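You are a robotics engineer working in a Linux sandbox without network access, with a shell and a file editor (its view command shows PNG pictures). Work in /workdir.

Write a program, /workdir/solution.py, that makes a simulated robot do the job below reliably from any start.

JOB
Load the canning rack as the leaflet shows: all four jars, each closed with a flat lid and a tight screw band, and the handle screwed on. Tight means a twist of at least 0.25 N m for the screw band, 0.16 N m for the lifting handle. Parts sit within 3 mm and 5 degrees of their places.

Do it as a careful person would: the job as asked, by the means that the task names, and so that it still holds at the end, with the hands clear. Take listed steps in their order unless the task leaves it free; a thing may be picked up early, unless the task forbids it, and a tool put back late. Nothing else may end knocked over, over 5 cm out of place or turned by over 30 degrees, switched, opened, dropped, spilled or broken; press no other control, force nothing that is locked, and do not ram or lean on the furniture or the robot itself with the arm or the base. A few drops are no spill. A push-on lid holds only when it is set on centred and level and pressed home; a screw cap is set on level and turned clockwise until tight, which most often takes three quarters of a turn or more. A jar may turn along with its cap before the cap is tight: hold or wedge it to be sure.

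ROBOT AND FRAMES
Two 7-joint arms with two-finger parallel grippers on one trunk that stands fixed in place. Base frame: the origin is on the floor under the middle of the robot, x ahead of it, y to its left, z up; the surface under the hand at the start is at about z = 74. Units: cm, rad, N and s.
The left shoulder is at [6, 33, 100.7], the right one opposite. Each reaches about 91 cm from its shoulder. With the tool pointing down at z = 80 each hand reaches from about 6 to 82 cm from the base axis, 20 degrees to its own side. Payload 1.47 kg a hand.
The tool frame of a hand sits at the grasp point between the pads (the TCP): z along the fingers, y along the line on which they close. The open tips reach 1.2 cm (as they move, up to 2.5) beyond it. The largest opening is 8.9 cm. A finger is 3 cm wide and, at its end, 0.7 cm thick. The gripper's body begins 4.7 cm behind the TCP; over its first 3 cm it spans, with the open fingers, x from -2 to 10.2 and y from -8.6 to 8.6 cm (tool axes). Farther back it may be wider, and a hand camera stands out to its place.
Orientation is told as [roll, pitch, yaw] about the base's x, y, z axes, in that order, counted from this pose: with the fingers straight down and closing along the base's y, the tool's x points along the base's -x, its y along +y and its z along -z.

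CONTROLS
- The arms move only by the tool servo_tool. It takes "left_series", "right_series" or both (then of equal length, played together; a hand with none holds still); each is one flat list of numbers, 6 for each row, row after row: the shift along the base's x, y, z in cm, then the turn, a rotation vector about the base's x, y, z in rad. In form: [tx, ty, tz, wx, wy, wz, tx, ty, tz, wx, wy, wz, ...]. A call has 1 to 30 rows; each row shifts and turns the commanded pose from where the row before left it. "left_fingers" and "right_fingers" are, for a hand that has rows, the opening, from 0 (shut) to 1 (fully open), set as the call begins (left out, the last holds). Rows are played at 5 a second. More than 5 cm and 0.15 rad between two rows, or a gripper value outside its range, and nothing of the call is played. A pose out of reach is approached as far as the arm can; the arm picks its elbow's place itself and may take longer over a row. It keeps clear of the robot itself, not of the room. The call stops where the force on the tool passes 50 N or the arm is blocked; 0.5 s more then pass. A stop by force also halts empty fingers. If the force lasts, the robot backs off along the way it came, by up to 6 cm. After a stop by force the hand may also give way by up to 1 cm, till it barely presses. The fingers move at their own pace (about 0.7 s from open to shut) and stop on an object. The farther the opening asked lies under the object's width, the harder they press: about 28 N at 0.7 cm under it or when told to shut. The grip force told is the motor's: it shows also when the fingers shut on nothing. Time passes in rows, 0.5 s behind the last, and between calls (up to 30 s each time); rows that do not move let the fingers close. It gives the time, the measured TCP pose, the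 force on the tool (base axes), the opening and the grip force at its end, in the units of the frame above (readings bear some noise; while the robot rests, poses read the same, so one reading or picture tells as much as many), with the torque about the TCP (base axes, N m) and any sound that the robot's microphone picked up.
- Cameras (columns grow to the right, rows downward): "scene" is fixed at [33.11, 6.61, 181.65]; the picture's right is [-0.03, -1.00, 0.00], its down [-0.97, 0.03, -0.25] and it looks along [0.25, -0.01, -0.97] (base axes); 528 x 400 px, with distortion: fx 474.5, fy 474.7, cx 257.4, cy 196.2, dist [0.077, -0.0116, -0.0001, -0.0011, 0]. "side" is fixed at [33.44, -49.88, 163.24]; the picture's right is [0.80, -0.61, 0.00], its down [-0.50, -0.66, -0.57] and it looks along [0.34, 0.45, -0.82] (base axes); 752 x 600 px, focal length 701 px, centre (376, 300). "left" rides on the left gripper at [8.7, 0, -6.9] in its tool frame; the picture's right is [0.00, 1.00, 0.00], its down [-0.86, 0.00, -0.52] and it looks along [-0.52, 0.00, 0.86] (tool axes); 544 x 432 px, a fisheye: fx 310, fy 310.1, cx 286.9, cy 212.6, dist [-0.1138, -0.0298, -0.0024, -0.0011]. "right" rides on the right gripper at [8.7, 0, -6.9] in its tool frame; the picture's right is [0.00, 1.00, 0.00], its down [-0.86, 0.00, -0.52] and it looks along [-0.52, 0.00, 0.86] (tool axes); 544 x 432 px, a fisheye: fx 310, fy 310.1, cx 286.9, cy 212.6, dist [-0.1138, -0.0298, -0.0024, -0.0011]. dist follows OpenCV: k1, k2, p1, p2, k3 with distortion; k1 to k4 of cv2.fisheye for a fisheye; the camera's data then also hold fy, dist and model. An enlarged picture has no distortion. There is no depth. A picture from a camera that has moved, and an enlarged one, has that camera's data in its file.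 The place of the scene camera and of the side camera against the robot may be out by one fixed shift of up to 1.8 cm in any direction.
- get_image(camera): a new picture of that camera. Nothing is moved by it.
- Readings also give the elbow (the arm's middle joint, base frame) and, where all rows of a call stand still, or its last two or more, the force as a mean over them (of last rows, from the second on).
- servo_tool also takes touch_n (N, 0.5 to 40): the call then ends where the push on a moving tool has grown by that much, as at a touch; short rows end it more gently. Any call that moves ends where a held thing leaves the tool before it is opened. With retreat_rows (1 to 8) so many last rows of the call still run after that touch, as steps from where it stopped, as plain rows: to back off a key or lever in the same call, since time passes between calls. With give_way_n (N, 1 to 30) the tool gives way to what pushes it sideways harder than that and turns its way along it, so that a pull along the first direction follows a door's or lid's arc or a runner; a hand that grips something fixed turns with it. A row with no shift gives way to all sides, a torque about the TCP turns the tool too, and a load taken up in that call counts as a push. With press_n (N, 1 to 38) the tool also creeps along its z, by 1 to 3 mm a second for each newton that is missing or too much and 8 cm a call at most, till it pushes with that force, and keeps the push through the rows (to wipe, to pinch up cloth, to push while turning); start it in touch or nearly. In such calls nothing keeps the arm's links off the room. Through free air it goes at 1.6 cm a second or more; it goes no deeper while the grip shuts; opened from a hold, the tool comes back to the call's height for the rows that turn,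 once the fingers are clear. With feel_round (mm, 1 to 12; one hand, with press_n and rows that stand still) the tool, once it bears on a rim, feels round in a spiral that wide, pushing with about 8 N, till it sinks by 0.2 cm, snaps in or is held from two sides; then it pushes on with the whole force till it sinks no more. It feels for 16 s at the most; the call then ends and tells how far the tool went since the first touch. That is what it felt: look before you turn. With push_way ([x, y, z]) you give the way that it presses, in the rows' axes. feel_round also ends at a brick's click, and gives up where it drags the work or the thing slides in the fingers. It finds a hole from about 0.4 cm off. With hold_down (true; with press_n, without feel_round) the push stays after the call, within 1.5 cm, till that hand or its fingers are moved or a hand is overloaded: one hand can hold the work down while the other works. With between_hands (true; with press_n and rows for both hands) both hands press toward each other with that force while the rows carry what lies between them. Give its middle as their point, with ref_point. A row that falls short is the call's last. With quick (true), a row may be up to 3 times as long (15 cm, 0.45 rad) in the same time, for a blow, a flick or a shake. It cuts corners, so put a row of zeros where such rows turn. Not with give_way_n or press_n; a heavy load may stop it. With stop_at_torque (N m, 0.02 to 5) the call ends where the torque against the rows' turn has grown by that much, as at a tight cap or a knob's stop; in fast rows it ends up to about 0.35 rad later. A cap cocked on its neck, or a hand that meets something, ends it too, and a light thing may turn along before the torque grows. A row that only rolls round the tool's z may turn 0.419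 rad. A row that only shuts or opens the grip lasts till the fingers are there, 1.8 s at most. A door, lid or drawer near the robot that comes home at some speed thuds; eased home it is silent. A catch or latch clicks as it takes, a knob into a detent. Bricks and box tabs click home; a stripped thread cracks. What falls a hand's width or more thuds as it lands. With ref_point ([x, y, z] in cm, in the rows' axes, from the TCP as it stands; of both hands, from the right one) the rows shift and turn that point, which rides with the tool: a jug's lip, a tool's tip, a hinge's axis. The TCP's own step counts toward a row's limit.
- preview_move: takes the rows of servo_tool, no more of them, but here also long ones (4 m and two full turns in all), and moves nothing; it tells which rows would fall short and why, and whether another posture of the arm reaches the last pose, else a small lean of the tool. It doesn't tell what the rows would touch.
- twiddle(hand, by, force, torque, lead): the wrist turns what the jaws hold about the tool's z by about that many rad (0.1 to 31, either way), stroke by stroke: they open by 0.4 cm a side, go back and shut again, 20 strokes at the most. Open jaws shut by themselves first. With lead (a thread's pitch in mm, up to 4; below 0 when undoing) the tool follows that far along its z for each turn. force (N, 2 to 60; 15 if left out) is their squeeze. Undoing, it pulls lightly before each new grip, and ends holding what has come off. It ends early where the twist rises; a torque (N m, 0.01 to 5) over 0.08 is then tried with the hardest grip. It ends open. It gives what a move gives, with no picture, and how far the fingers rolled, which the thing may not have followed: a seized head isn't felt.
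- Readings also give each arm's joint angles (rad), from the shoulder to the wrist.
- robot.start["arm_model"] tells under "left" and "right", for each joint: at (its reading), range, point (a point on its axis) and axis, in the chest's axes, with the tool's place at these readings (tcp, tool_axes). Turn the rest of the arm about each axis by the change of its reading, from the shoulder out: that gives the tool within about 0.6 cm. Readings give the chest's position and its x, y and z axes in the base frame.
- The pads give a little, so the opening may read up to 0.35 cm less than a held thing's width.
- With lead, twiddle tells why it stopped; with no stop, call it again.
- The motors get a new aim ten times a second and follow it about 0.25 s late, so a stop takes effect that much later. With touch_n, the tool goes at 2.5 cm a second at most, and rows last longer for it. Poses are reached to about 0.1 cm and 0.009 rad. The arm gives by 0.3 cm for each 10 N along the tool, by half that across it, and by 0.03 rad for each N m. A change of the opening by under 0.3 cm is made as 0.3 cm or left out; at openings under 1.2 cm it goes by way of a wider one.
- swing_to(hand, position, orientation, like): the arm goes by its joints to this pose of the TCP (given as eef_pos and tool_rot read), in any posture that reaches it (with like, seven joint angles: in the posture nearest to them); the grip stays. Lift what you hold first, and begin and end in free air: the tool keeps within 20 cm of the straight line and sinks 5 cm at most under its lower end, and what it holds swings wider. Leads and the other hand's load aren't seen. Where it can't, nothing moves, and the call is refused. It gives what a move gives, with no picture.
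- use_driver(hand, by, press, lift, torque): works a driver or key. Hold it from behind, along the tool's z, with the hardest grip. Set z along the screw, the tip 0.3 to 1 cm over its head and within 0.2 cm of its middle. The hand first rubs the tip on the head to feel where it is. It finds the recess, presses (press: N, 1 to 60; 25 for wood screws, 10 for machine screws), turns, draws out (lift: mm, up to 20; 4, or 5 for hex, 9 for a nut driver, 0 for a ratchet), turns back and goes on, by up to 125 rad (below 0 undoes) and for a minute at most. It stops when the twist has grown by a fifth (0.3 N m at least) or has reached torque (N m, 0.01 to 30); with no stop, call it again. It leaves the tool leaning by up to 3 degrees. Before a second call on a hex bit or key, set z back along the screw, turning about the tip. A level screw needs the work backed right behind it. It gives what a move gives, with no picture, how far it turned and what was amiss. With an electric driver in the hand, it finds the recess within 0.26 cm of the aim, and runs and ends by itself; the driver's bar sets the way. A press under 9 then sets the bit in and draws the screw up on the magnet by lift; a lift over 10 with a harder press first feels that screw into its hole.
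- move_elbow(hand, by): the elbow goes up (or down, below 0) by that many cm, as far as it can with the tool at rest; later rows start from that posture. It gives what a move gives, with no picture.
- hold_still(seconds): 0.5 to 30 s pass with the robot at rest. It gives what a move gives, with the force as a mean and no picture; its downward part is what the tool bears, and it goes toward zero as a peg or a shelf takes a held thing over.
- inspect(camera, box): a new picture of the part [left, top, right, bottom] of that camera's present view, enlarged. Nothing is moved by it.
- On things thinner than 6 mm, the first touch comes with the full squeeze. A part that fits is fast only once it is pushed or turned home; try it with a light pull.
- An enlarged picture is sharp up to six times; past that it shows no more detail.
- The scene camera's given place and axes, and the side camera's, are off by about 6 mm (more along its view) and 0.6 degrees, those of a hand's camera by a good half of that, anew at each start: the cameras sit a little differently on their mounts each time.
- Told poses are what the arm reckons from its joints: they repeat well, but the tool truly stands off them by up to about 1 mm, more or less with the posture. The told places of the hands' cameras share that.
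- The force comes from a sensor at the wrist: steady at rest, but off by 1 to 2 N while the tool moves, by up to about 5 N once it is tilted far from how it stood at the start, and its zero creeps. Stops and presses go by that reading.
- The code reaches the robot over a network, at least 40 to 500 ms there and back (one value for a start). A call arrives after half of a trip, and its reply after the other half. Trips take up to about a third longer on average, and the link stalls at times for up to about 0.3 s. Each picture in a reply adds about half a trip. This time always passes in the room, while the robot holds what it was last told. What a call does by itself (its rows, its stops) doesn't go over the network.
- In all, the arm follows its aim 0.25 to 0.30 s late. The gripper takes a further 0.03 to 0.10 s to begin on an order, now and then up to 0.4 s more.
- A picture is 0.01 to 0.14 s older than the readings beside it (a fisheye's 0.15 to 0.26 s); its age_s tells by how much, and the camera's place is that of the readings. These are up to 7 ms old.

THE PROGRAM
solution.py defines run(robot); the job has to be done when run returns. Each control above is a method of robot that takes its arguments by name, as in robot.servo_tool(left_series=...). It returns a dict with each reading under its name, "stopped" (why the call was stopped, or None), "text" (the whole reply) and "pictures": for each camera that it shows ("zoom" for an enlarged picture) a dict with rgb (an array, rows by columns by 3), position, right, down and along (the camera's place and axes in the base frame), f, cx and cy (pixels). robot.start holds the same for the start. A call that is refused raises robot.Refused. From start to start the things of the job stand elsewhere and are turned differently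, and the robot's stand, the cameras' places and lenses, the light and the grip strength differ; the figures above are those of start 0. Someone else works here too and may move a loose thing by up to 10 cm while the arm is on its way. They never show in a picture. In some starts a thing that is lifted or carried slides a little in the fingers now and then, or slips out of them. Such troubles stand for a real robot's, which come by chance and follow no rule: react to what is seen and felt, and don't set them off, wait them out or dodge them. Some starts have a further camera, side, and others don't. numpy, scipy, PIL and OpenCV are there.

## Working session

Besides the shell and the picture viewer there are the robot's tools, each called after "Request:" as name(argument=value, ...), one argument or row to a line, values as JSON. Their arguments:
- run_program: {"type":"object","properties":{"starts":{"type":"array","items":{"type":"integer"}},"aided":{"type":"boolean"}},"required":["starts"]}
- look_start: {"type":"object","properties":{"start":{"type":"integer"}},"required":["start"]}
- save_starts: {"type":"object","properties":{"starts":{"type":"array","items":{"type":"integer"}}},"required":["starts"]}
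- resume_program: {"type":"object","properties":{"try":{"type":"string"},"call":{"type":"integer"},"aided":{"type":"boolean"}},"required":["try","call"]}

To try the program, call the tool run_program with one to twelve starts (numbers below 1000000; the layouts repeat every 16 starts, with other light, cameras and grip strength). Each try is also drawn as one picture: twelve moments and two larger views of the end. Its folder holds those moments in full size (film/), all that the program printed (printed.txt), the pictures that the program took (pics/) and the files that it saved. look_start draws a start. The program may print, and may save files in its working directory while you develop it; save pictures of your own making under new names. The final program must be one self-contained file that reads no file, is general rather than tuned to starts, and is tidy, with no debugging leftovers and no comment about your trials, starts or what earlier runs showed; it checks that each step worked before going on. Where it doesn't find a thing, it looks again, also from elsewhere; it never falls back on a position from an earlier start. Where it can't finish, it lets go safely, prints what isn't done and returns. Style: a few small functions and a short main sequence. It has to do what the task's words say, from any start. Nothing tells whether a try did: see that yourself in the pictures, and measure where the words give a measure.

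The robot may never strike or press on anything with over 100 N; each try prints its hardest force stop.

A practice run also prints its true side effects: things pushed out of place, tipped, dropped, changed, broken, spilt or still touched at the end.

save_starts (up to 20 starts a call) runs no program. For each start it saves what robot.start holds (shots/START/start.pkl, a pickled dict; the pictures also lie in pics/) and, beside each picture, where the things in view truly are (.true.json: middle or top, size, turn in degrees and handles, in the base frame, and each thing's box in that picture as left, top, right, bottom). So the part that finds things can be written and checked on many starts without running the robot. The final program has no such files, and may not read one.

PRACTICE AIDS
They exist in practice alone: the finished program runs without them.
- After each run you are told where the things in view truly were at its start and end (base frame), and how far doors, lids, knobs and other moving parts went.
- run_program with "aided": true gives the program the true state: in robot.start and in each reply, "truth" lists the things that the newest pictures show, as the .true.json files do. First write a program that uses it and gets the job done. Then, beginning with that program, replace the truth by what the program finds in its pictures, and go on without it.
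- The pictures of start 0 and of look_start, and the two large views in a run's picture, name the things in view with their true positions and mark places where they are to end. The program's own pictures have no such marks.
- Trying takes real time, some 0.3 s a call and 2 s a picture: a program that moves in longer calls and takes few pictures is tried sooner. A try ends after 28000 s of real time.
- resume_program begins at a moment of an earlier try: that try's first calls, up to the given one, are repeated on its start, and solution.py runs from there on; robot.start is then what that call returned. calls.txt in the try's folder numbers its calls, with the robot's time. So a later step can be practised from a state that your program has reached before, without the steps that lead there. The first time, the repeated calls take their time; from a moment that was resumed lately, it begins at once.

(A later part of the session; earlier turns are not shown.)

Request:
run_program(
  starts=[64,69,70,80,81,82,83,87,88,90,92,94],
  aided=true,
)

```text
start 64: the program ran to its end; ended at 1078 s after 546 calls; force stops 0; side effects: none; picture: runs/039_start64/film.png
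truly, at the start (base frame, cm): canning rack middle [69.5, 8.1, 75.4], turned 105.0 degrees; canning jar middle [70.3, 33.3, 77.3], turned -16.0 degrees; flat lid middle [52.0, 17.0, 76.2], turned -90.0 degrees; canning jar middle [66.4, 25.3, 77.3], turned -177.0 degrees; flat lid middle [52.0, 9.0, 76.2], turned -90.0 degrees; canning jar middle [79.8, 46.5, 77.3], turned 151.0 degrees; flat lid middle [52.0, 1.0, 76.2], turned -90.0 degrees; canning jar middle [86.8, 34.0, 77.3], turned 166.0 degrees; flat lid middle [52.0, -7.0, 76.2], turned -90.0 degrees; screw band middle [61.1, -14.5, 74.7], turned -176.0 degrees; screw band middle [80.7, -21.1, 74.7], turned -177.0 degrees; screw band middle [42.1, -3.6, 74.7], turned 98.0 degrees; screw band middle [51.7, -17.6, 74.7], turned 9.0 degrees; lifting handle middle [63.0, -36.6, 75.7], turned 157.0 degrees; lid stand middle [52.0, 5.0, 75.0], turned -90.0 degrees
truly, at the end (base frame, cm): canning rack middle [70.3, 8.6, 75.4], turned 81.0 degrees; canning jar middle [74.2, 3.3, 78.2], turned 161.0 degrees; flat lid middle [66.2, 13.8, 81.5], turned 71.0 degrees; canning jar middle [64.9, 4.6, 78.2], turned 78.0 degrees; flat lid middle [74.1, 3.3, 81.5], turned 126.0 degrees; canning jar middle [75.5, 12.5, 78.2], turned 53.0 degrees; flat lid middle [65.0, 4.6, 81.5], turned -136.0 degrees; canning jar middle [66.2, 13.9, 78.2], turned -50.0 degrees; flat lid middle [75.6, 12.5, 81.5], turned -137.0 degrees; screw band middle [64.9, 4.6, 81.2], turned 47.0 degrees; screw band middle [74.2, 3.3, 81.2], turned -59.0 degrees; screw band middle [66.2, 13.9, 81.2], turned -161.0 degrees; screw band middle [75.5, 12.5, 81.2], turned -111.0 degrees; lifting handle middle [70.3, 8.6, 81.6], turned -142.0 degrees
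DONE 543

start 69: the program ran to its end; ended at 1136 s after 575 calls; force stops 0; side effects: none; picture: runs/039_start69/film.png
truly, at the start (base frame, cm): canning rack middle [70.4, -6.7, 75.4], turned -2.0 degrees; canning jar middle [60.3, 16.3, 77.3], turned 67.0 degrees; flat lid middle [49.9, 6.7, 76.2], turned -90.0 degrees; canning jar middle [65.0, 29.3, 77.3], turned 100.0 degrees; flat lid middle [50.0, -1.3, 76.2], turned -90.0 degrees; canning jar middle [39.3, -5.8, 77.3], turned 139.0 degrees; flat lid middle [50.0, -9.3, 76.2], turned -90.0 degrees; canning jar middle [75.1, 17.2, 77.3], turned -9.0 degrees; flat lid middle [50.0, -17.3, 76.2], turned -90.0 degrees; screw band middle [55.8, -36.1, 74.7], turned 65.0 degrees; screw band middle [66.3, -31.4, 74.7], turned -62.0 degrees; screw band middle [79.4, -28.9, 74.7], turned 76.0 degrees; screw band middle [55.2, -27.1, 74.7], turned 150.0 degrees; lifting handle middle [80.4, -44.7, 75.7], turned 102.0 degrees; lid stand middle [50.0, -5.3, 75.0], turned -90.0 degrees
truly, at the end (base frame, cm): canning rack middle [71.5, -6.7, 75.4], turned -10.0 degrees; canning jar middle [77.1, -2.9, 78.2], turned -108.0 degrees; flat lid middle [67.7, -1.2, 81.5], turned -149.0 degrees; canning jar middle [67.7, -1.3, 78.2], turned 28.0 degrees; flat lid middle [77.1, -2.9, 81.5], turned 103.0 degrees; canning jar middle [66.1, -10.5, 78.2], turned 69.0 degrees; flat lid middle [75.3, -12.0, 81.5], turned -145.0 degrees; canning jar middle [75.3, -12.0, 78.2], turned -67.0 degrees; flat lid middle [66.1, -10.5, 81.5], turned -139.0 degrees; screw band middle [67.7, -1.3, 81.2], turned -38.0 degrees; screw band middle [77.1, -2.9, 81.2], turned 72.0 degrees; screw band middle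 [75.3, -12.0, 81.2], turned -50.0 degrees; screw band middle [66.1, -10.5, 81.2], turned -6.0 degrees; lifting handle middle [71.5, -6.7, 81.6], turned -81.0 degrees
DONE 572

start 70: the program ran to its end; ended at 1154 s after 579 calls; force stops 0; side effects: none; picture: runs/039_start70/film.png
truly, at the start (base frame, cm): canning rack middle [68.7, 4.6, 75.4], turned 12.0 degrees; canning jar middle [44.0, 3.6, 77.3], turned 152.0 degrees; flat lid middle [52.0, 12.0, 76.2], turned -90.0 degrees; canning jar middle [69.6, 28.2, 77.3], turned -75.0 degrees; flat lid middle [52.0, 4.0, 76.2], turned -90.0 degrees; canning jar middle [84.3, 28.5, 77.3], turned 62.0 degrees; flat lid middle [52.0, -4.0, 76.2], turned -90.0 degrees; canning jar middle [59.9, 25.1, 77.3], turned -123.0 degrees; flat lid middle [52.0, -12.0, 76.2], turned -90.0 degrees; screw band middle [69.9, -23.5, 74.7], turned 162.0 degrees; screw band middle [61.6, -39.7, 74.7], turned -120.0 degrees; screw band middle [68.8, -12.1, 74.7], turned -89.0 degrees; screw band middle [85.3, -34.2, 74.7], turned 178.0 degrees; lifting handle middle [79.8, -41.6, 75.7], turned -9.0 degrees; lid stand middle [52.0, 0.0, 75.0], turned -90.0 degrees
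truly, at the end (base frame, cm): canning rack middle [69.7, 4.5, 75.4], turned 1.0 degrees; canning jar middle [65.2, -0.3, 78.2], turned -45.0 degrees; flat lid middle [74.3, 9.4, 81.5], turned -134.0 degrees; canning jar middle [74.6, 0.0, 78.2], turned 112.0 degrees; flat lid middle [65.3, -0.4, 81.5], turned 81.0 degrees; canning jar middle [64.9, 9.0, 78.2], turned -19.0 degrees; flat lid middle [74.5, 0.1, 81.5], turned 126.0 degrees; canning jar middle [74.2, 9.4, 78.2], turned 175.0 degrees; flat lid middle [65.0, 9.0, 81.5], turned -131.0 degrees; screw band middle [65.2, -0.3, 81.2], turned -93.0 degrees; screw band middle [64.9, 9.0, 81.2], turned 131.0 degrees; screw band middle [74.6, 0.0, 81.2], turned 31.0 degrees; screw band middle [74.2, 9.4, 81.2], turned 70.0 degrees; lifting handle middle [69.7, 4.5, 81.6], turned -127.0 degrees
DONE 576

start 80: the program ran to its end; ended at 1050 s after 539 calls; force stops 0; side effects: none; picture: runs/039_start80/film.png
truly, at the start (base frame, cm): canning rack middle [69.5, 8.1, 75.4], turned 105.0 degrees; canning jar middle [70.3, 33.3, 77.3], turned -16.0 degrees; flat lid middle [52.0, 17.0, 76.2], turned -90.0 degrees; canning jar middle [66.4, 25.3, 77.3], turned -177.0 degrees; flat lid middle [52.0, 9.0, 76.2], turned -90.0 degrees; canning jar middle [79.8, 46.5, 77.3], turned 151.0 degrees; flat lid middle [52.0, 1.0, 76.2], turned -90.0 degrees; canning jar middle [86.8, 34.0, 77.3], turned 166.0 degrees; flat lid middle [52.0, -7.0, 76.2], turned -90.0 degrees; screw band middle [61.1, -14.5, 74.7], turned -175.0 degrees; screw band middle [80.7, -21.0, 74.7], turned -177.0 degrees; screw band middle [42.1, -3.6, 74.7], turned 98.0 degrees; screw band middle [51.7, -17.6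, 74.7], turned 9.0 degrees; lifting handle middle [63.0, -36.6, 75.7], turned 157.0 degrees; lid stand middle [52.0, 5.0, 75.0], turned -90.0 degrees
truly, at the end (base frame, cm): canning rack middle [70.9, 6.5, 75.4], turned 94.0 degrees; canning jar middle [76.1, 2.2, 78.2], turned 174.0 degrees; flat lid middle [66.0, 10.7, 81.5], turned -149.0 degrees; canning jar middle [66.6, 1.5, 78.2], turned 86.0 degrees; flat lid middle [76.0, 2.2, 81.5], turned 142.0 degrees; canning jar middle [75.3, 11.5, 78.2], turned -51.0 degrees; flat lid middle [66.7, 1.4, 81.5], turned -131.0 degrees; canning jar middle [66.0, 10.8, 78.2], turned 88.0 degrees; flat lid middle [75.3, 11.4, 81.5], turned 118.0 degrees; screw band middle [66.6, 1.5, 81.2], turned 51.0 degrees; screw band middle [76.1, 2.2, 81.2], turned -44.0 degrees; screw band middle [66.0, 10.8, 81.2], turned -26.0 degrees; screw band middle [75.3, 11.5, 81.2], turned 133.0 degrees; lifting handle middle [70.9, 6.5, 81.6], turned -144.0 degrees
DONE 536

start 81: the program ran to its end; ended at 1119 s after 533 calls; force stops 0; side effects: none; picture: runs/039_start81/film.png
truly, at the start (base frame, cm): canning rack middle [71.7, -4.6, 75.4], turned 100.0 degrees; canning jar middle [60.3, 12.9, 77.3], turned -52.0 degrees; flat lid middle [51.5, 3.6, 76.2], turned -95.0 degrees; canning jar middle [72.8, 34.1, 77.3], turned -32.0 degrees; flat lid middle [50.8, -4.4, 76.2], turned -95.0 degrees; canning jar middle [60.9, 25.0, 77.3], turned 80.0 degrees; flat lid middle [50.0, -12.3, 76.2], turned -95.0 degrees; canning jar middle [81.0, 12.5, 77.3], turned 159.0 degrees; flat lid middle [49.3, -20.3, 76.2], turned -95.0 degrees; screw band middle [61.6, -25.6, 74.7], turned 8.0 degrees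; screw band middle [60.9, -36.5, 74.7], turned -91.0 degrees; screw band middle [76.2, -25.4, 74.7], turned 98.0 degrees; screw band middle [78.9, -38.1, 74.7], turned -98.0 degrees; lifting handle middle [63.9, -41.7, 75.7], turned 55.0 degrees; lid stand middle [50.4, -8.4, 75.0], turned -95.0 degrees
truly, at the end (base frame, cm): canning rack middle [72.3, -4.6, 75.4], turned 88.0 degrees; canning jar middle [67.5, -9.1, 78.2], turned -119.0 degrees; flat lid middle [67.8, 0.3, 81.5], turned -145.0 degrees; canning jar middle [77.2, 0.0, 78.2], turned -51.0 degrees; flat lid middle [76.8, -9.4, 81.5], turned 127.0 degrees; canning jar middle [67.8, 0.2, 78.2], turned 13.0 degrees; flat lid middle [67.6, -9.0, 81.5], turned -163.0 degrees; canning jar middle [76.9, -9.4, 78.2], turned 15.0 degrees; flat lid middle [77.2, 0.1, 81.5], turned -95.0 degrees; screw band middle [67.5, -9.1, 81.2], turned -124.0 degrees; screw band middle [67.8, 0.2, 81.2], turned 168.0 degrees; screw band middle [76.9, -9.4, 81.2], turned -113.0 degrees; screw band middle [77.2, 0.0, 81.2], turned -179.0 degrees; lifting handle middle [72.3, -4.6, 81.6], turned -135.0 degrees
DONE 530

start 82: the program ran to its end; ended at 1118 s after 573 calls; force stops 0; side effects: none; picture: runs/039_start82/film.png
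truly, at the start (base frame, cm): canning rack middle [70.7, 2.4, 75.4], turned 174.0 degrees; canning jar middle [88.1, 30.2, 77.3], turned 174.0 degrees; flat lid middle [51.3, 19.0, 76.2], turned -91.0 degrees; canning jar middle [62.2, 18.6, 77.3], turned -87.0 degrees; flat lid middle [51.1, 11.0, 76.2], turned -91.0 degrees; canning jar middle [78.3, 26.1, 77.3], turned -52.0 degrees; flat lid middle [50.9, 3.0, 76.2], turned -91.0 degrees; canning jar middle [55.8, 28.1, 77.3], turned -81.0 degrees; flat lid middle [50.7, -5.0, 76.2], turned -91.0 degrees; screw band middle [76.5, -22.7, 74.7], turned 87.0 degrees; screw band middle [66.0, -23.8, 74.7], turned 171.0 degrees; screw band middle [59.6, -13.8, 74.7], turned -177.0 degrees; screw band middle [55.2, -40.7, 74.7], turned -48.0 degrees; lifting handle middle [45.3, -20.2, 75.7], turned -160.0 degrees; lid stand middle [51.0, 7.0, 75.0], turned -91.0 degrees
truly, at the end (base frame, cm): canning rack middle [72.0, 1.5, 75.4], turned 166.0 degrees; canning jar middle [77.6, 5.0, 78.2], turned 22.0 degrees; flat lid middle [68.4, 7.2, 81.5], turned 67.0 degrees; canning jar middle [75.4, -4.1, 78.2], turned -140.0 degrees; flat lid middle [77.6, 4.9, 81.5], turned 157.0 degrees; canning jar middle [66.3, -1.9, 78.2], turned -117.0 degrees; flat lid middle [66.3, -1.8, 81.5], turned -142.0 degrees; canning jar middle [68.4, 7.2, 78.2], turned 70.0 degrees; flat lid middle [75.4, -4.2, 81.5], turned -135.0 degrees; screw band middle [77.6, 5.0, 81.2], turned -121.0 degrees; screw band middle [66.3, -1.9, 81.2], turned 54.0 degrees; screw band middle [75.4, -4.1, 81.2], turned 55.0 degrees; screw band middle [68.4, 7.2, 81.2], turned 68.0 degrees; lifting handle middle [72.0, 1.5, 81.6], turned -153.0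 degrees
DONE 570

start 83: the program ran to its end; ended at 1938 s after 949 calls; force stops 0; side effects: none; picture: runs/039_start83/film.png
truly, at the start (base frame, cm): canning rack middle [67.7, 5.4, 75.4], turned 4.0 degrees; canning jar middle [37.5, -6.3, 77.3], turned -167.0 degrees; flat lid middle [48.3, 12.1, 76.2], turned -90.0 degrees; canning jar middle [69.1, 23.8, 77.3], turned -21.0 degrees; flat lid middle [48.3, 4.1, 76.2], turned -90.0 degrees; canning jar middle [80.8, 27.8, 77.3], turned -42.0 degrees; flat lid middle [48.3, -3.9, 76.2], turned -90.0 degrees; canning jar middle [56.8, 21.3, 77.3], turned 169.0 degrees; flat lid middle [48.3, -11.9, 76.2], turned -90.0 degrees; screw band middle [90.3, -35.4, 74.7], turned 18.0 degrees; screw band middle [51.8, -21.3, 74.7], turned 97.0 degrees; screw band middle [71.9, -18.2, 74.7], turned 98.0 degrees; screw band middle [74.4, -26.7, 74.7], turned 70.0 degrees; lifting handle middle [59.4, -38.7, 75.7], turned 3.0 degrees; lid stand middle [48.3, 0.1, 75.0], turned -90.0 degrees
truly, at the end (base frame, cm): canning rack middle [68.7, 6.4, 75.4], turned -21.0 degrees; canning jar middle [65.9, 12.5, 78.2], turned -79.0 degrees; flat lid middle [74.7, 9.2, 81.5], turned -11.0 degrees; canning jar middle [71.5, 0.3, 78.2], turned -97.0 degrees; flat lid middle [62.7, 3.6, 81.5], turned -151.0 degrees; canning jar middle [74.7, 9.1, 78.2], turned 15.0 degrees; flat lid middle [71.5, 0.3, 81.5], turned -141.0 degrees; canning jar middle [62.7, 3.7, 78.2], turned 87.0 degrees; flat lid middle [66.0, 12.6, 81.5], turned -7.0 degrees; screw band middle [65.9, 12.5, 81.2], turned 28.0 degrees; screw band middle [62.7, 3.7, 81.2], turned -41.0 degrees; screw band middle [71.5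, 0.3, 81.2], turned -16.0 degrees; screw band middle [74.7, 9.1, 81.2], turned 77.0 degrees; lifting handle middle [68.7, 6.4, 81.6], turned -128.0 degrees
DONE 946

start 87: the program ran to its end; ended at 942 s after 469 calls; force stops 0; side effects: none; picture: runs/039_start87/film.png
truly, at the start (base frame, cm): canning rack middle [70.9, 4.4, 75.4], turned 176.0 degrees; canning jar middle [42.0, 18.9, 77.3], turned -108.0 degrees; flat lid middle [55.0, 8.4, 76.2], turned -95.0 degrees; canning jar middle [78.0, 31.0, 77.3], turned -52.0 degrees; flat lid middle [54.3, 0.4, 76.2], turned -95.0 degrees; canning jar middle [54.8, 20.8, 77.3], turned -174.0 degrees; flat lid middle [53.6, -7.6, 76.2], turned -95.0 degrees; canning jar middle [65.8, 26.7, 77.3], turned 51.0 degrees; flat lid middle [52.8, -15.5, 76.2], turned -95.0 degrees; screw band middle [70.8, -27.8, 74.7], turned -154.0 degrees; screw band middle [55.5, -26.4, 74.7], turned 24.0 degrees; screw band middle [74.9, -16.3, 74.7], turned -102.0 degrees; screw band middle [91.2, -36.8, 74.7], turned 163.0 degrees; lifting handle middle [53.2, -39.1, 75.7], turned 40.0 degrees; lid stand middle [53.9, -3.6, 75.0], turned -95.0 degrees
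truly, at the end (base frame, cm): canning rack middle [71.2, 4.4, 75.4], turned 172.0 degrees; canning jar middle [67.2, 9.8, 78.2], turned -148.0 degrees; flat lid middle [66.0, 0.3, 81.5], turned -148.0 degrees; canning jar middle [76.5, 8.5, 78.2], turned -171.0 degrees; flat lid middle [75.2, -0.7, 81.5], turned -128.0 degrees; canning jar middle [66.0, 0.4, 78.2], turned 122.0 degrees; flat lid middle [76.5, 8.5, 81.5], turned -172.0 degrees; canning jar middle [75.2, -0.8, 78.2], turned 9.0 degrees; flat lid middle [67.2, 9.8, 81.5], turned -111.0 degrees; screw band middle [66.0, 0.4, 81.2], turned 83.0 degrees; screw band middle [76.5, 8.5, 81.2], turned -140.0 degrees; screw band middle [75.2, -0.8, 81.2], turned 141.0 degrees; screw band middle [67.2, 9.8, 81.2], turned 66.0 degrees; lifting handle middle [71.2, 4.4, 81.6], turned -124.0 degrees
DONE 466

start 88: the program ran to its end; ended at 1394 s after 663 calls; force stops 0; side effects: none; picture: runs/039_start88/film.png
truly, at the start (base frame, cm): canning rack middle [69.6, -6.1, 75.4], turned -82.0 degrees; canning jar middle [65.8, 10.9, 77.3], turned 148.0 degrees; flat lid middle [52.5, -2.7, 76.2], turned -92.0 degrees; canning jar middle [56.1, 23.0, 77.3], turned -11.0 degrees; flat lid middle [52.2, -10.7, 76.2], turned -92.0 degrees; canning jar middle [86.2, 20.6, 77.3], turned -97.0 degrees; flat lid middle [51.9, -18.7, 76.2], turned -92.0 degrees; canning jar middle [76.0, 18.3, 77.3], turned -29.0 degrees; flat lid middle [51.6, -26.7, 76.2], turned -92.0 degrees; screw band middle [76.4, -23.4, 74.7], turned 144.0 degrees; screw band middle [87.1, -41.2, 74.7], turned 59.0 degrees; screw band middle [42.6, -8.0, 74.7], turned 75.0 degrees; screw band middle [59.0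, -35.3, 74.7], turned 86.0 degrees; lifting handle middle [67.7, -27.8, 75.7], turned -104.0 degrees; lid stand middle [52.0, -14.7, 75.0], turned -92.0 degrees
truly, at the end (base frame, cm): canning rack middle [70.4, -6.4, 75.4], turned -92.0 degrees; canning jar middle [65.5, -10.9, 78.2], turned 101.0 degrees; flat lid middle [74.9, -11.3, 81.5], turned -63.0 degrees; canning jar middle [65.9, -1.6, 78.2], turned 58.0 degrees; flat lid middle [65.4, -10.8, 81.5], turned -141.0 degrees; canning jar middle [75.2, -1.8, 78.2], turned 151.0 degrees; flat lid middle [65.8, -1.6, 81.5], turned -6.0 degrees; canning jar middle [74.9, -11.3, 78.2], turned -8.0 degrees; flat lid middle [75.3, -1.8, 81.5], turned -176.0 degrees; screw band middle [65.5, -10.9, 81.2], turned 30.0 degrees; screw band middle [74.9, -11.3, 81.2], turned 26.0 degrees; screw band middle [65.9, -1.6, 81.2], turned 60.0 degrees; screw band middle [75.2, -1.8, 81.2], turned -73.0 degrees; lifting handle middle [70.4, -6.4, 81.6], turned -168.0 degrees
DONE 660

start 90: the program ran to its end; ended at 1000 s after 508 calls; force stops 0; side effects: none; picture: runs/039_start90/film.png
truly, at the start (base frame, cm): canning rack middle [69.5, 13.6, 75.4], turned 157.0 degrees; canning jar middle [42.9, 20.3, 77.3], turned 97.0 degrees; flat lid middle [51.6, 21.7, 76.2], turned -91.0 degrees; canning jar middle [74.3, 32.1, 77.3], turned 110.0 degrees; flat lid middle [51.4, 13.7, 76.2], turned -91.0 degrees; canning jar middle [60.4, 32.0, 77.3], turned 83.0 degrees; flat lid middle [51.3, 5.7, 76.2], turned -91.0 degrees; canning jar middle [82.9, 37.9, 77.3], turned 20.0 degrees; flat lid middle [51.1, -2.2, 76.2], turned -91.0 degrees; screw band middle [81.8, -32.5, 74.7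], turned 28.0 degrees; screw band middle [52.9, -13.1, 74.7], turned -4.0 degrees; screw band middle [68.9, -37.2, 74.7], turned 100.0 degrees; screw band middle [56.8, -33.8, 74.7], turned -83.0 degrees; lifting handle middle [67.8, -17.9, 75.7], turned 59.0 degrees; lid stand middle [51.4, 9.7, 75.0], turned -91.0 degrees
truly, at the end (base frame, cm): canning rack middle [69.4, 13.8, 75.4], turned 150.0 degrees; canning jar middle [67.6, 20.2, 78.2], turned -59.0 degrees; flat lid middle [75.9, 15.6, 81.5], turned -134.0 degrees; canning jar middle [71.3, 7.4, 78.2], turned 51.0 degrees; flat lid middle [63.1, 12.0, 81.5], turned -112.0 degrees; canning jar middle [63.1, 12.0, 78.2], turned 29.0 degrees; flat lid middle [71.4, 7.4, 81.5], turned -108.0 degrees; canning jar middle [75.8, 15.6, 78.2], turned -39.0 degrees; flat lid middle [67.6, 20.1, 81.5], turned 128.0 degrees; screw band middle [75.8, 15.6, 81.2], turned -77.0 degrees; screw band middle [71.3, 7.4, 81.2], turned -119.0 degrees; screw band middle [67.6, 20.2, 81.2], turned -116.0 degrees; screw band middle [63.1, 12.0, 81.2], turned -176.0 degrees; lifting handle middle [69.4, 13.8, 81.6], turned -110.0 degrees
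DONE 505

start 92: the program ran to its end; ended at 1160 s after 589 calls; force stops 0; side effects: none; picture: runs/039_start92/film.png
truly, at the start (base frame, cm): canning rack middle [70.5, -3.9, 75.4], turned -66.0 degrees; canning jar middle [46.6, 21.2, 77.3], turned 105.0 degrees; flat lid middle [52.0, 12.0, 76.2], turned -90.0 degrees; canning jar middle [61.0, 38.2, 77.3], turned -53.0 degrees; flat lid middle [52.0, 4.0, 76.2], turned -90.0 degrees; canning jar middle [74.1, 41.6, 77.3], turned 11.0 degrees; flat lid middle [52.0, -4.0, 76.2], turned -90.0 degrees; canning jar middle [59.6, 17.4, 77.3], turned -103.0 degrees; flat lid middle [52.0, -12.0, 76.2], turned -90.0 degrees; screw band middle [43.8, -1.4, 74.7], turned -79.0 degrees; screw band middle [81.5, -28.9, 74.7], turned -8.0 degrees; screw band middle [81.3, -38.7, 74.7], turned 54.0 degrees; screw band middle [56.4, -44.3, 74.7], turned 167.0 degrees; lifting handle middle [63.4, -30.3, 75.7], turned -116.0 degrees; lid stand middle [52.0, 0.0, 75.0], turned -90.0 degrees
truly, at the end (base frame, cm): canning rack middle [70.4, -3.4, 75.4], turned -89.0 degrees; canning jar middle [75.2, -7.9, 78.2], turned 37.0 degrees; flat lid middle [75.0, 1.2, 81.5], turned 126.0 degrees; canning jar middle [65.7, 1.2, 78.2], turned -52.0 degrees; flat lid middle [65.6, 1.2, 81.5], turned -61.0 degrees; canning jar middle [75.0, 1.3, 78.2], turned -163.0 degrees; flat lid middle [75.2, -8.0, 81.5], turned -139.0 degrees; canning jar middle [65.9, -8.2, 78.2], turned 173.0 degrees; flat lid middle [66.0, -8.1, 81.5], turned -166.0 degrees; screw band middle [65.7, 1.2, 81.2], turned -147.0 degrees; screw band middle [65.9, -8.2, 81.2], turned -149.0 degrees; screw band middle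 [75.2, -7.9, 81.2], turned -54.0 degrees; screw band middle [75.0, 1.3, 81.2], turned -17.0 degrees; lifting handle middle [70.4, -3.4, 81.6], turned -157.0 degrees
DONE 586

start 94: the program ran to its end; ended at 1003 s after 505 calls; force stops 0; side effects: none; picture: runs/039_start94/film.png
truly, at the start (base frame, cm): canning rack middle [67.3, 3.4, 75.4], turned -88.0 degrees; canning jar middle [80.1, 25.0, 77.3], turned -8.0 degrees; flat lid middle [43.9, 20.4, 76.2], turned -73.0 degrees; canning jar middle [61.6, 20.5, 77.3], turned -173.0 degrees; flat lid middle [46.2, 12.8, 76.2], turned -73.0 degrees; canning jar middle [71.4, 23.5, 77.3], turned 103.0 degrees; flat lid middle [48.5, 5.1, 76.2], turned -73.0 degrees; canning jar middle [68.8, 36.1, 77.3], turned 70.0 degrees; flat lid middle [50.8, -2.6, 76.2], turned -73.0 degrees; screw band middle [49.3, -29.1, 74.7], turned 52.0 degrees; screw band middle [77.6, -12.3, 74.7], turned 68.0 degrees; screw band middle [84.2, -23.2, 74.7], turned 118.0 degrees; screw band middle [61.7, -27.6, 74.7], turned 160.0 degrees; lifting handle middle [64.8, -17.8, 75.7], turned -170.0 degrees; lid stand middle [47.4, 8.9, 75.0], turned -73.0 degrees
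truly, at the end (base frame, cm): canning rack middle [67.4, 3.6, 75.4], turned -99.0 degrees; canning jar middle [63.5, 8.9, 78.2], turned 160.0 degrees; flat lid middle [72.8, 7.3, 81.5], turned -141.0 degrees; canning jar middle [62.1, -0.4, 78.2], turned 110.0 degrees; flat lid middle [63.4, 8.9, 81.5], turned 114.0 degrees; canning jar middle [71.4, -1.8, 78.2], turned -37.0 degrees; flat lid middle [71.4, -1.8, 81.5], turned 138.0 degrees; canning jar middle [72.8, 7.4, 78.2], turned -17.0 degrees; flat lid middle [62.2, -0.3, 81.5], turned -152.0 degrees; screw band middle [72.8, 7.4, 81.2], turned -69.0 degrees; screw band middle [62.1, -0.4, 81.2], turned -76.0 degrees; screw band middle [71.4, -1.8, 81.2], turned -81.0 degrees; screw band middle [63.5, 8.9, 81.2], turned -84.0 degrees; lifting handle middle [67.4, 3.6, 81.6], turned -122.0 degrees
DONE 502
```

```bash
cd /workdir; python3 dev/summ.py 039
```

```text
039_start64 DONE  4:0.21 4:0.26 4:0.21 1:0.00 | .39 .22 .40 .32 .35 .33 .33 | feel:J3 feel:B1 nofind@434:H0 lift:H0
039_start69 DONE  4:0.17 4:0.17 4:0.17 1:0.00 | .36 .36 .10 .41 .48 .29 | nofind@402:H0 lift:H0 nofind@414:H0 lift:H0 LEFT@432:H0 nofind@435:H0 nofind@437:H0 noplace@437:H0 nofind@441:H0 lift:H0 LEFT@447:H0 nofind@452:H0 lift:H0 THUD@458:H0 LEFT@458:H0 nofind@463:H0 lift:H0
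039_start70 DONE  4:0.17 4:0.24 4:0.17 1:0.00 | .30 .36 .26 .31 .48 .35 .28 | feel:J2 nogrip@135:B3 nofind@454:H0 lift:H0 nofind@466:H0 lift:H0
039_start80 DONE  4:0.20 4:0.18 4:0.20 1:0.00 | .37 .16 .38 .36 .30 .37 .28 | feel:J1 nofind@428:H0 lift:H0
039_start81 DONE  4:0.09 4:0.19 4:0.09 1:0.00 | .36 .20 .39 .37 .38 .27 | feel:J1 LEFT@67:J0 nofind@70:J0 nofind@72:J0 noplace@72:J0 nofind@415:H0 lift:H0
039_start82 DONE  4:0.19 4:0.19 4:0.19 1:0.00 | .34 .36 .29 .38 .26 .35 .27 | feel:B0 nofind@447:H0 lift:H0
039_start83 DONE  4:0.11 4:0.14 4:0.11 1:0.00 | .20 .24 .26 .22 .23 .21 .26 .32 .38 .31 .31 .35 .29 .31 .36 .30 | nofind@836:H0 lift:H0
039_start87 DONE  4:0.11 4:0.20 4:0.11 1:0.00 | .39 .37 .42 .38 .30 | feel:B1 nofind@356:H0 lift:H0
039_start88 DONE  4:0.09 4:0.19 4:0.09 1:0.00 | .33 .28 .31 .26 .25 .34 .31 .31 .29 | feel:J2 LEFT@67:J0 nofind@70:J0 nofind@72:J0 noplace@72:J0 feel:J0 nogrip@201:B3 nofind@551:H0 lift:H0
039_start90 DONE  4:0.18 4:0.28 4:0.18 1:0.00 | .35 .40 .38 .06 .40 .29 | nogrip@28:J3 nofind@385:H0 lift:H0 nofind@397:H0 lift:H0
039_start92 DONE  4:0.11 4:0.22 4:0.11 1:0.00 | .37 .35 .31 .30 .37 .14 .42 .27 | feel:J2 feel:J0 nofind@479:H0 lift:H0
039_start94 DONE  4:0.12 4:0.20 4:0.12 1:0.00 | .34 .37 .31 .37 .32 .38 | feel:J1 nogrip@131:B2 nofind@392:H0 lift:H0
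```

```bash
cd /workdir; grep -n "twist\|>> .*tighten" runs/039_start83/trace.txt | head -40; awk '/>> [0-9]+ tighten BAND/{c++} c==1' runs/039_start83/trace.txt | cut -c1-210 | head -150
```

```text
247:>> 134 tighten  BAND 3
311:  = 182 twist  left BAND 3 0.360 0.280 -> 0.202 
373:  = 228 twist  left BAND 3 0.360 0.280 -> 0.249 
435:  = 274 twist  left BAND 3 0.360 0.280 -> 0.264 
497:  = 320 twist  left BAND 3 0.360 0.280 -> 0.225 
559:  = 366 twist  left BAND 3 0.360 0.280 -> 0.232 
621:  = 412 twist  left BAND 3 0.360 0.280 -> 0.213 
683:  = 458 twist  left BAND 3 0.360 0.280 -> 0.260 
745:  = 504 twist  left BAND 3 0.360 0.280 -> 0.320 
777:>> 520 tighten  BAND 2
829:  = 559 twist  left BAND 2 0.360 0.280 -> 0.387 
861:>> 575 tighten  BAND 0
915:  = 616 twist  left BAND 0 0.360 0.280 -> 0.319 
967:  = 655 twist  left BAND 0 0.360 0.280 -> 0.310 
1019:  = 694 twist  left BAND 0 0.360 0.280 -> 0.356 
1051:>> 710 tighten  BAND 1
1105:  = 751 twist  left BAND 1 0.360 0.280 -> 0.298 
1157:  = 790 twist  left BAND 1 0.360 0.280 -> 0.311 
1209:  = 829 twist  left BAND 1 0.360 0.280 -> 0.360 
1264:>> 860 tighten  HANDLE 0
1382:  = 944 twist  left HANDLE 0 0.270 0.000 -> 0.300 
```

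```bash
cd /workdir; cat dev/twists.py; cat dev/resume.py; ls runs/039_start83
```

```text
import sys,pickle,re,glob; sys.path.insert(0,'dev')
from ftfit import *
W=lambda a:(a+180)%360-180
for d in sorted(sum([glob.glob(f'runs/{a}') for a in sys.argv[1:]],[])):
    L=[p for p in pickle.load(open(f'{d}/log.pkl','rb')) if p['truth']]; T=open(f'{d}/trace.txt').read().split('\n')
    X={r['n']:r for r in rows(d)}
    for l in T:
        m=re.match(r'  = (\d+) twist  (\w+) BAND (\d) .*-> (\S+)',l)
        if not m: continue
        n=int(m.group(1)); a=[p for p in L if p['n']<n][-1]; b=[p for p in L if p['n']>n]
        if not b: continue
        b=b[0]; k=a['n']+3; pos=X[k]['p']
        def near(p,name):
            c=[t for t in p['truth'] if t['name']==name]
            return min(c,key=lambda t:np.hypot(t['centre'][0]-pos[0],t['centre'][1]-pos[1])) if c else dict(yaw=np.nan)
        ch=[W(near(b,x)['yaw']-near(a,x)['yaw']) for x in('screw band','canning jar','canning rack')]
        z=X[a['n']-2]['T']; tw=[]
        for i in range(k+1,n-1):
            R=X[i]['R']; ax=R@[np.sin(.45),0,-np.cos(.45)]
            tw.append((X[i]['T']-z)@ax)
        rk=near(a,'canning rack')['centre']; u=pos[:2]-rk[:2]; sh=np.array([6,33 if m.group(2)=='left' else -33]); o=pos[:2]-sh
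        rel=W(np.degrees(np.arctan2(u[1],u[0])-np.arctan2(o[1],o[0])))
        print(d[9:],m.group(2)[0],m.group(3),f'rel{rel:5.0f} g{X[k]["grip"]:.0f} hand{-4*(len(tw)-1):4d} band{ch[0]:4.0f} jar{ch[1]:4.0f} rack{ch[2]:3.0f} dz{X[n-1]["p"][2]-pos[2]:5.2f}',m.group(4),' '.join(f'{100*t:.0f}' for t in tw))
# usage: resume.py run call 'body source'  -> solution.py for resume_program
import sys,pickle,numpy as np,re
run,call,body=sys.argv[1],int(sys.argv[2]),sys.argv[3]
L=[p for p in pickle.load(open(f'runs/{run}/log.pkl','rb')) if p['n']<=call]
m={}
for p in L:
    if p['mount']: m[p['cam']]=list(map(float,p['mount'][0]))
S=pickle.load(open('shots/0/start.pkl','rb'))
am={k:{'point':np.array(v['point']).tolist()} for k,v in S['arm_model'].items() if k in('left','right')}
exec(open('dev/pre.py').read())
yaw=None
for p in L:
    if p['mount'] and np.any(p['mount'][0]):
        g=hole_grid(vw(p),p['rack'])
        if g is not None:
            yaw=(0 if yaw is None else yaw); yaw+=(g[1]-yaw+np.pi/4)%(np.pi/2)-np.pi/4
            if p['n']>40: break
src=open('dev/main.py').read()+open('dev/wrap.py').read()+f'''
def body(job):
    for h in job.hands: h.mount=np.array({m}[h.name]); h.parked=h.p[2]>100
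    job.rack=np.array({list(map(float,L[-1]['rack']))}); job.yaw={yaw}
{body}
class R2:
    def __init__(s,r):
        s.r=r; s.Refused=r.Refused; s.start=dict(r.hold_still(seconds=0.5)); s.start['arm_model']={am}; s.start['pictures']={{'scene':0}}
    def __getattr__(s,n): return getattr(s.r,n)
def run(robot): session(R2(robot),body)
'''
open('solution.py','w').write(src)
calls.txt
film
film.png
log.pkl
pics
printed.txt
solution.py
trace.txt
```

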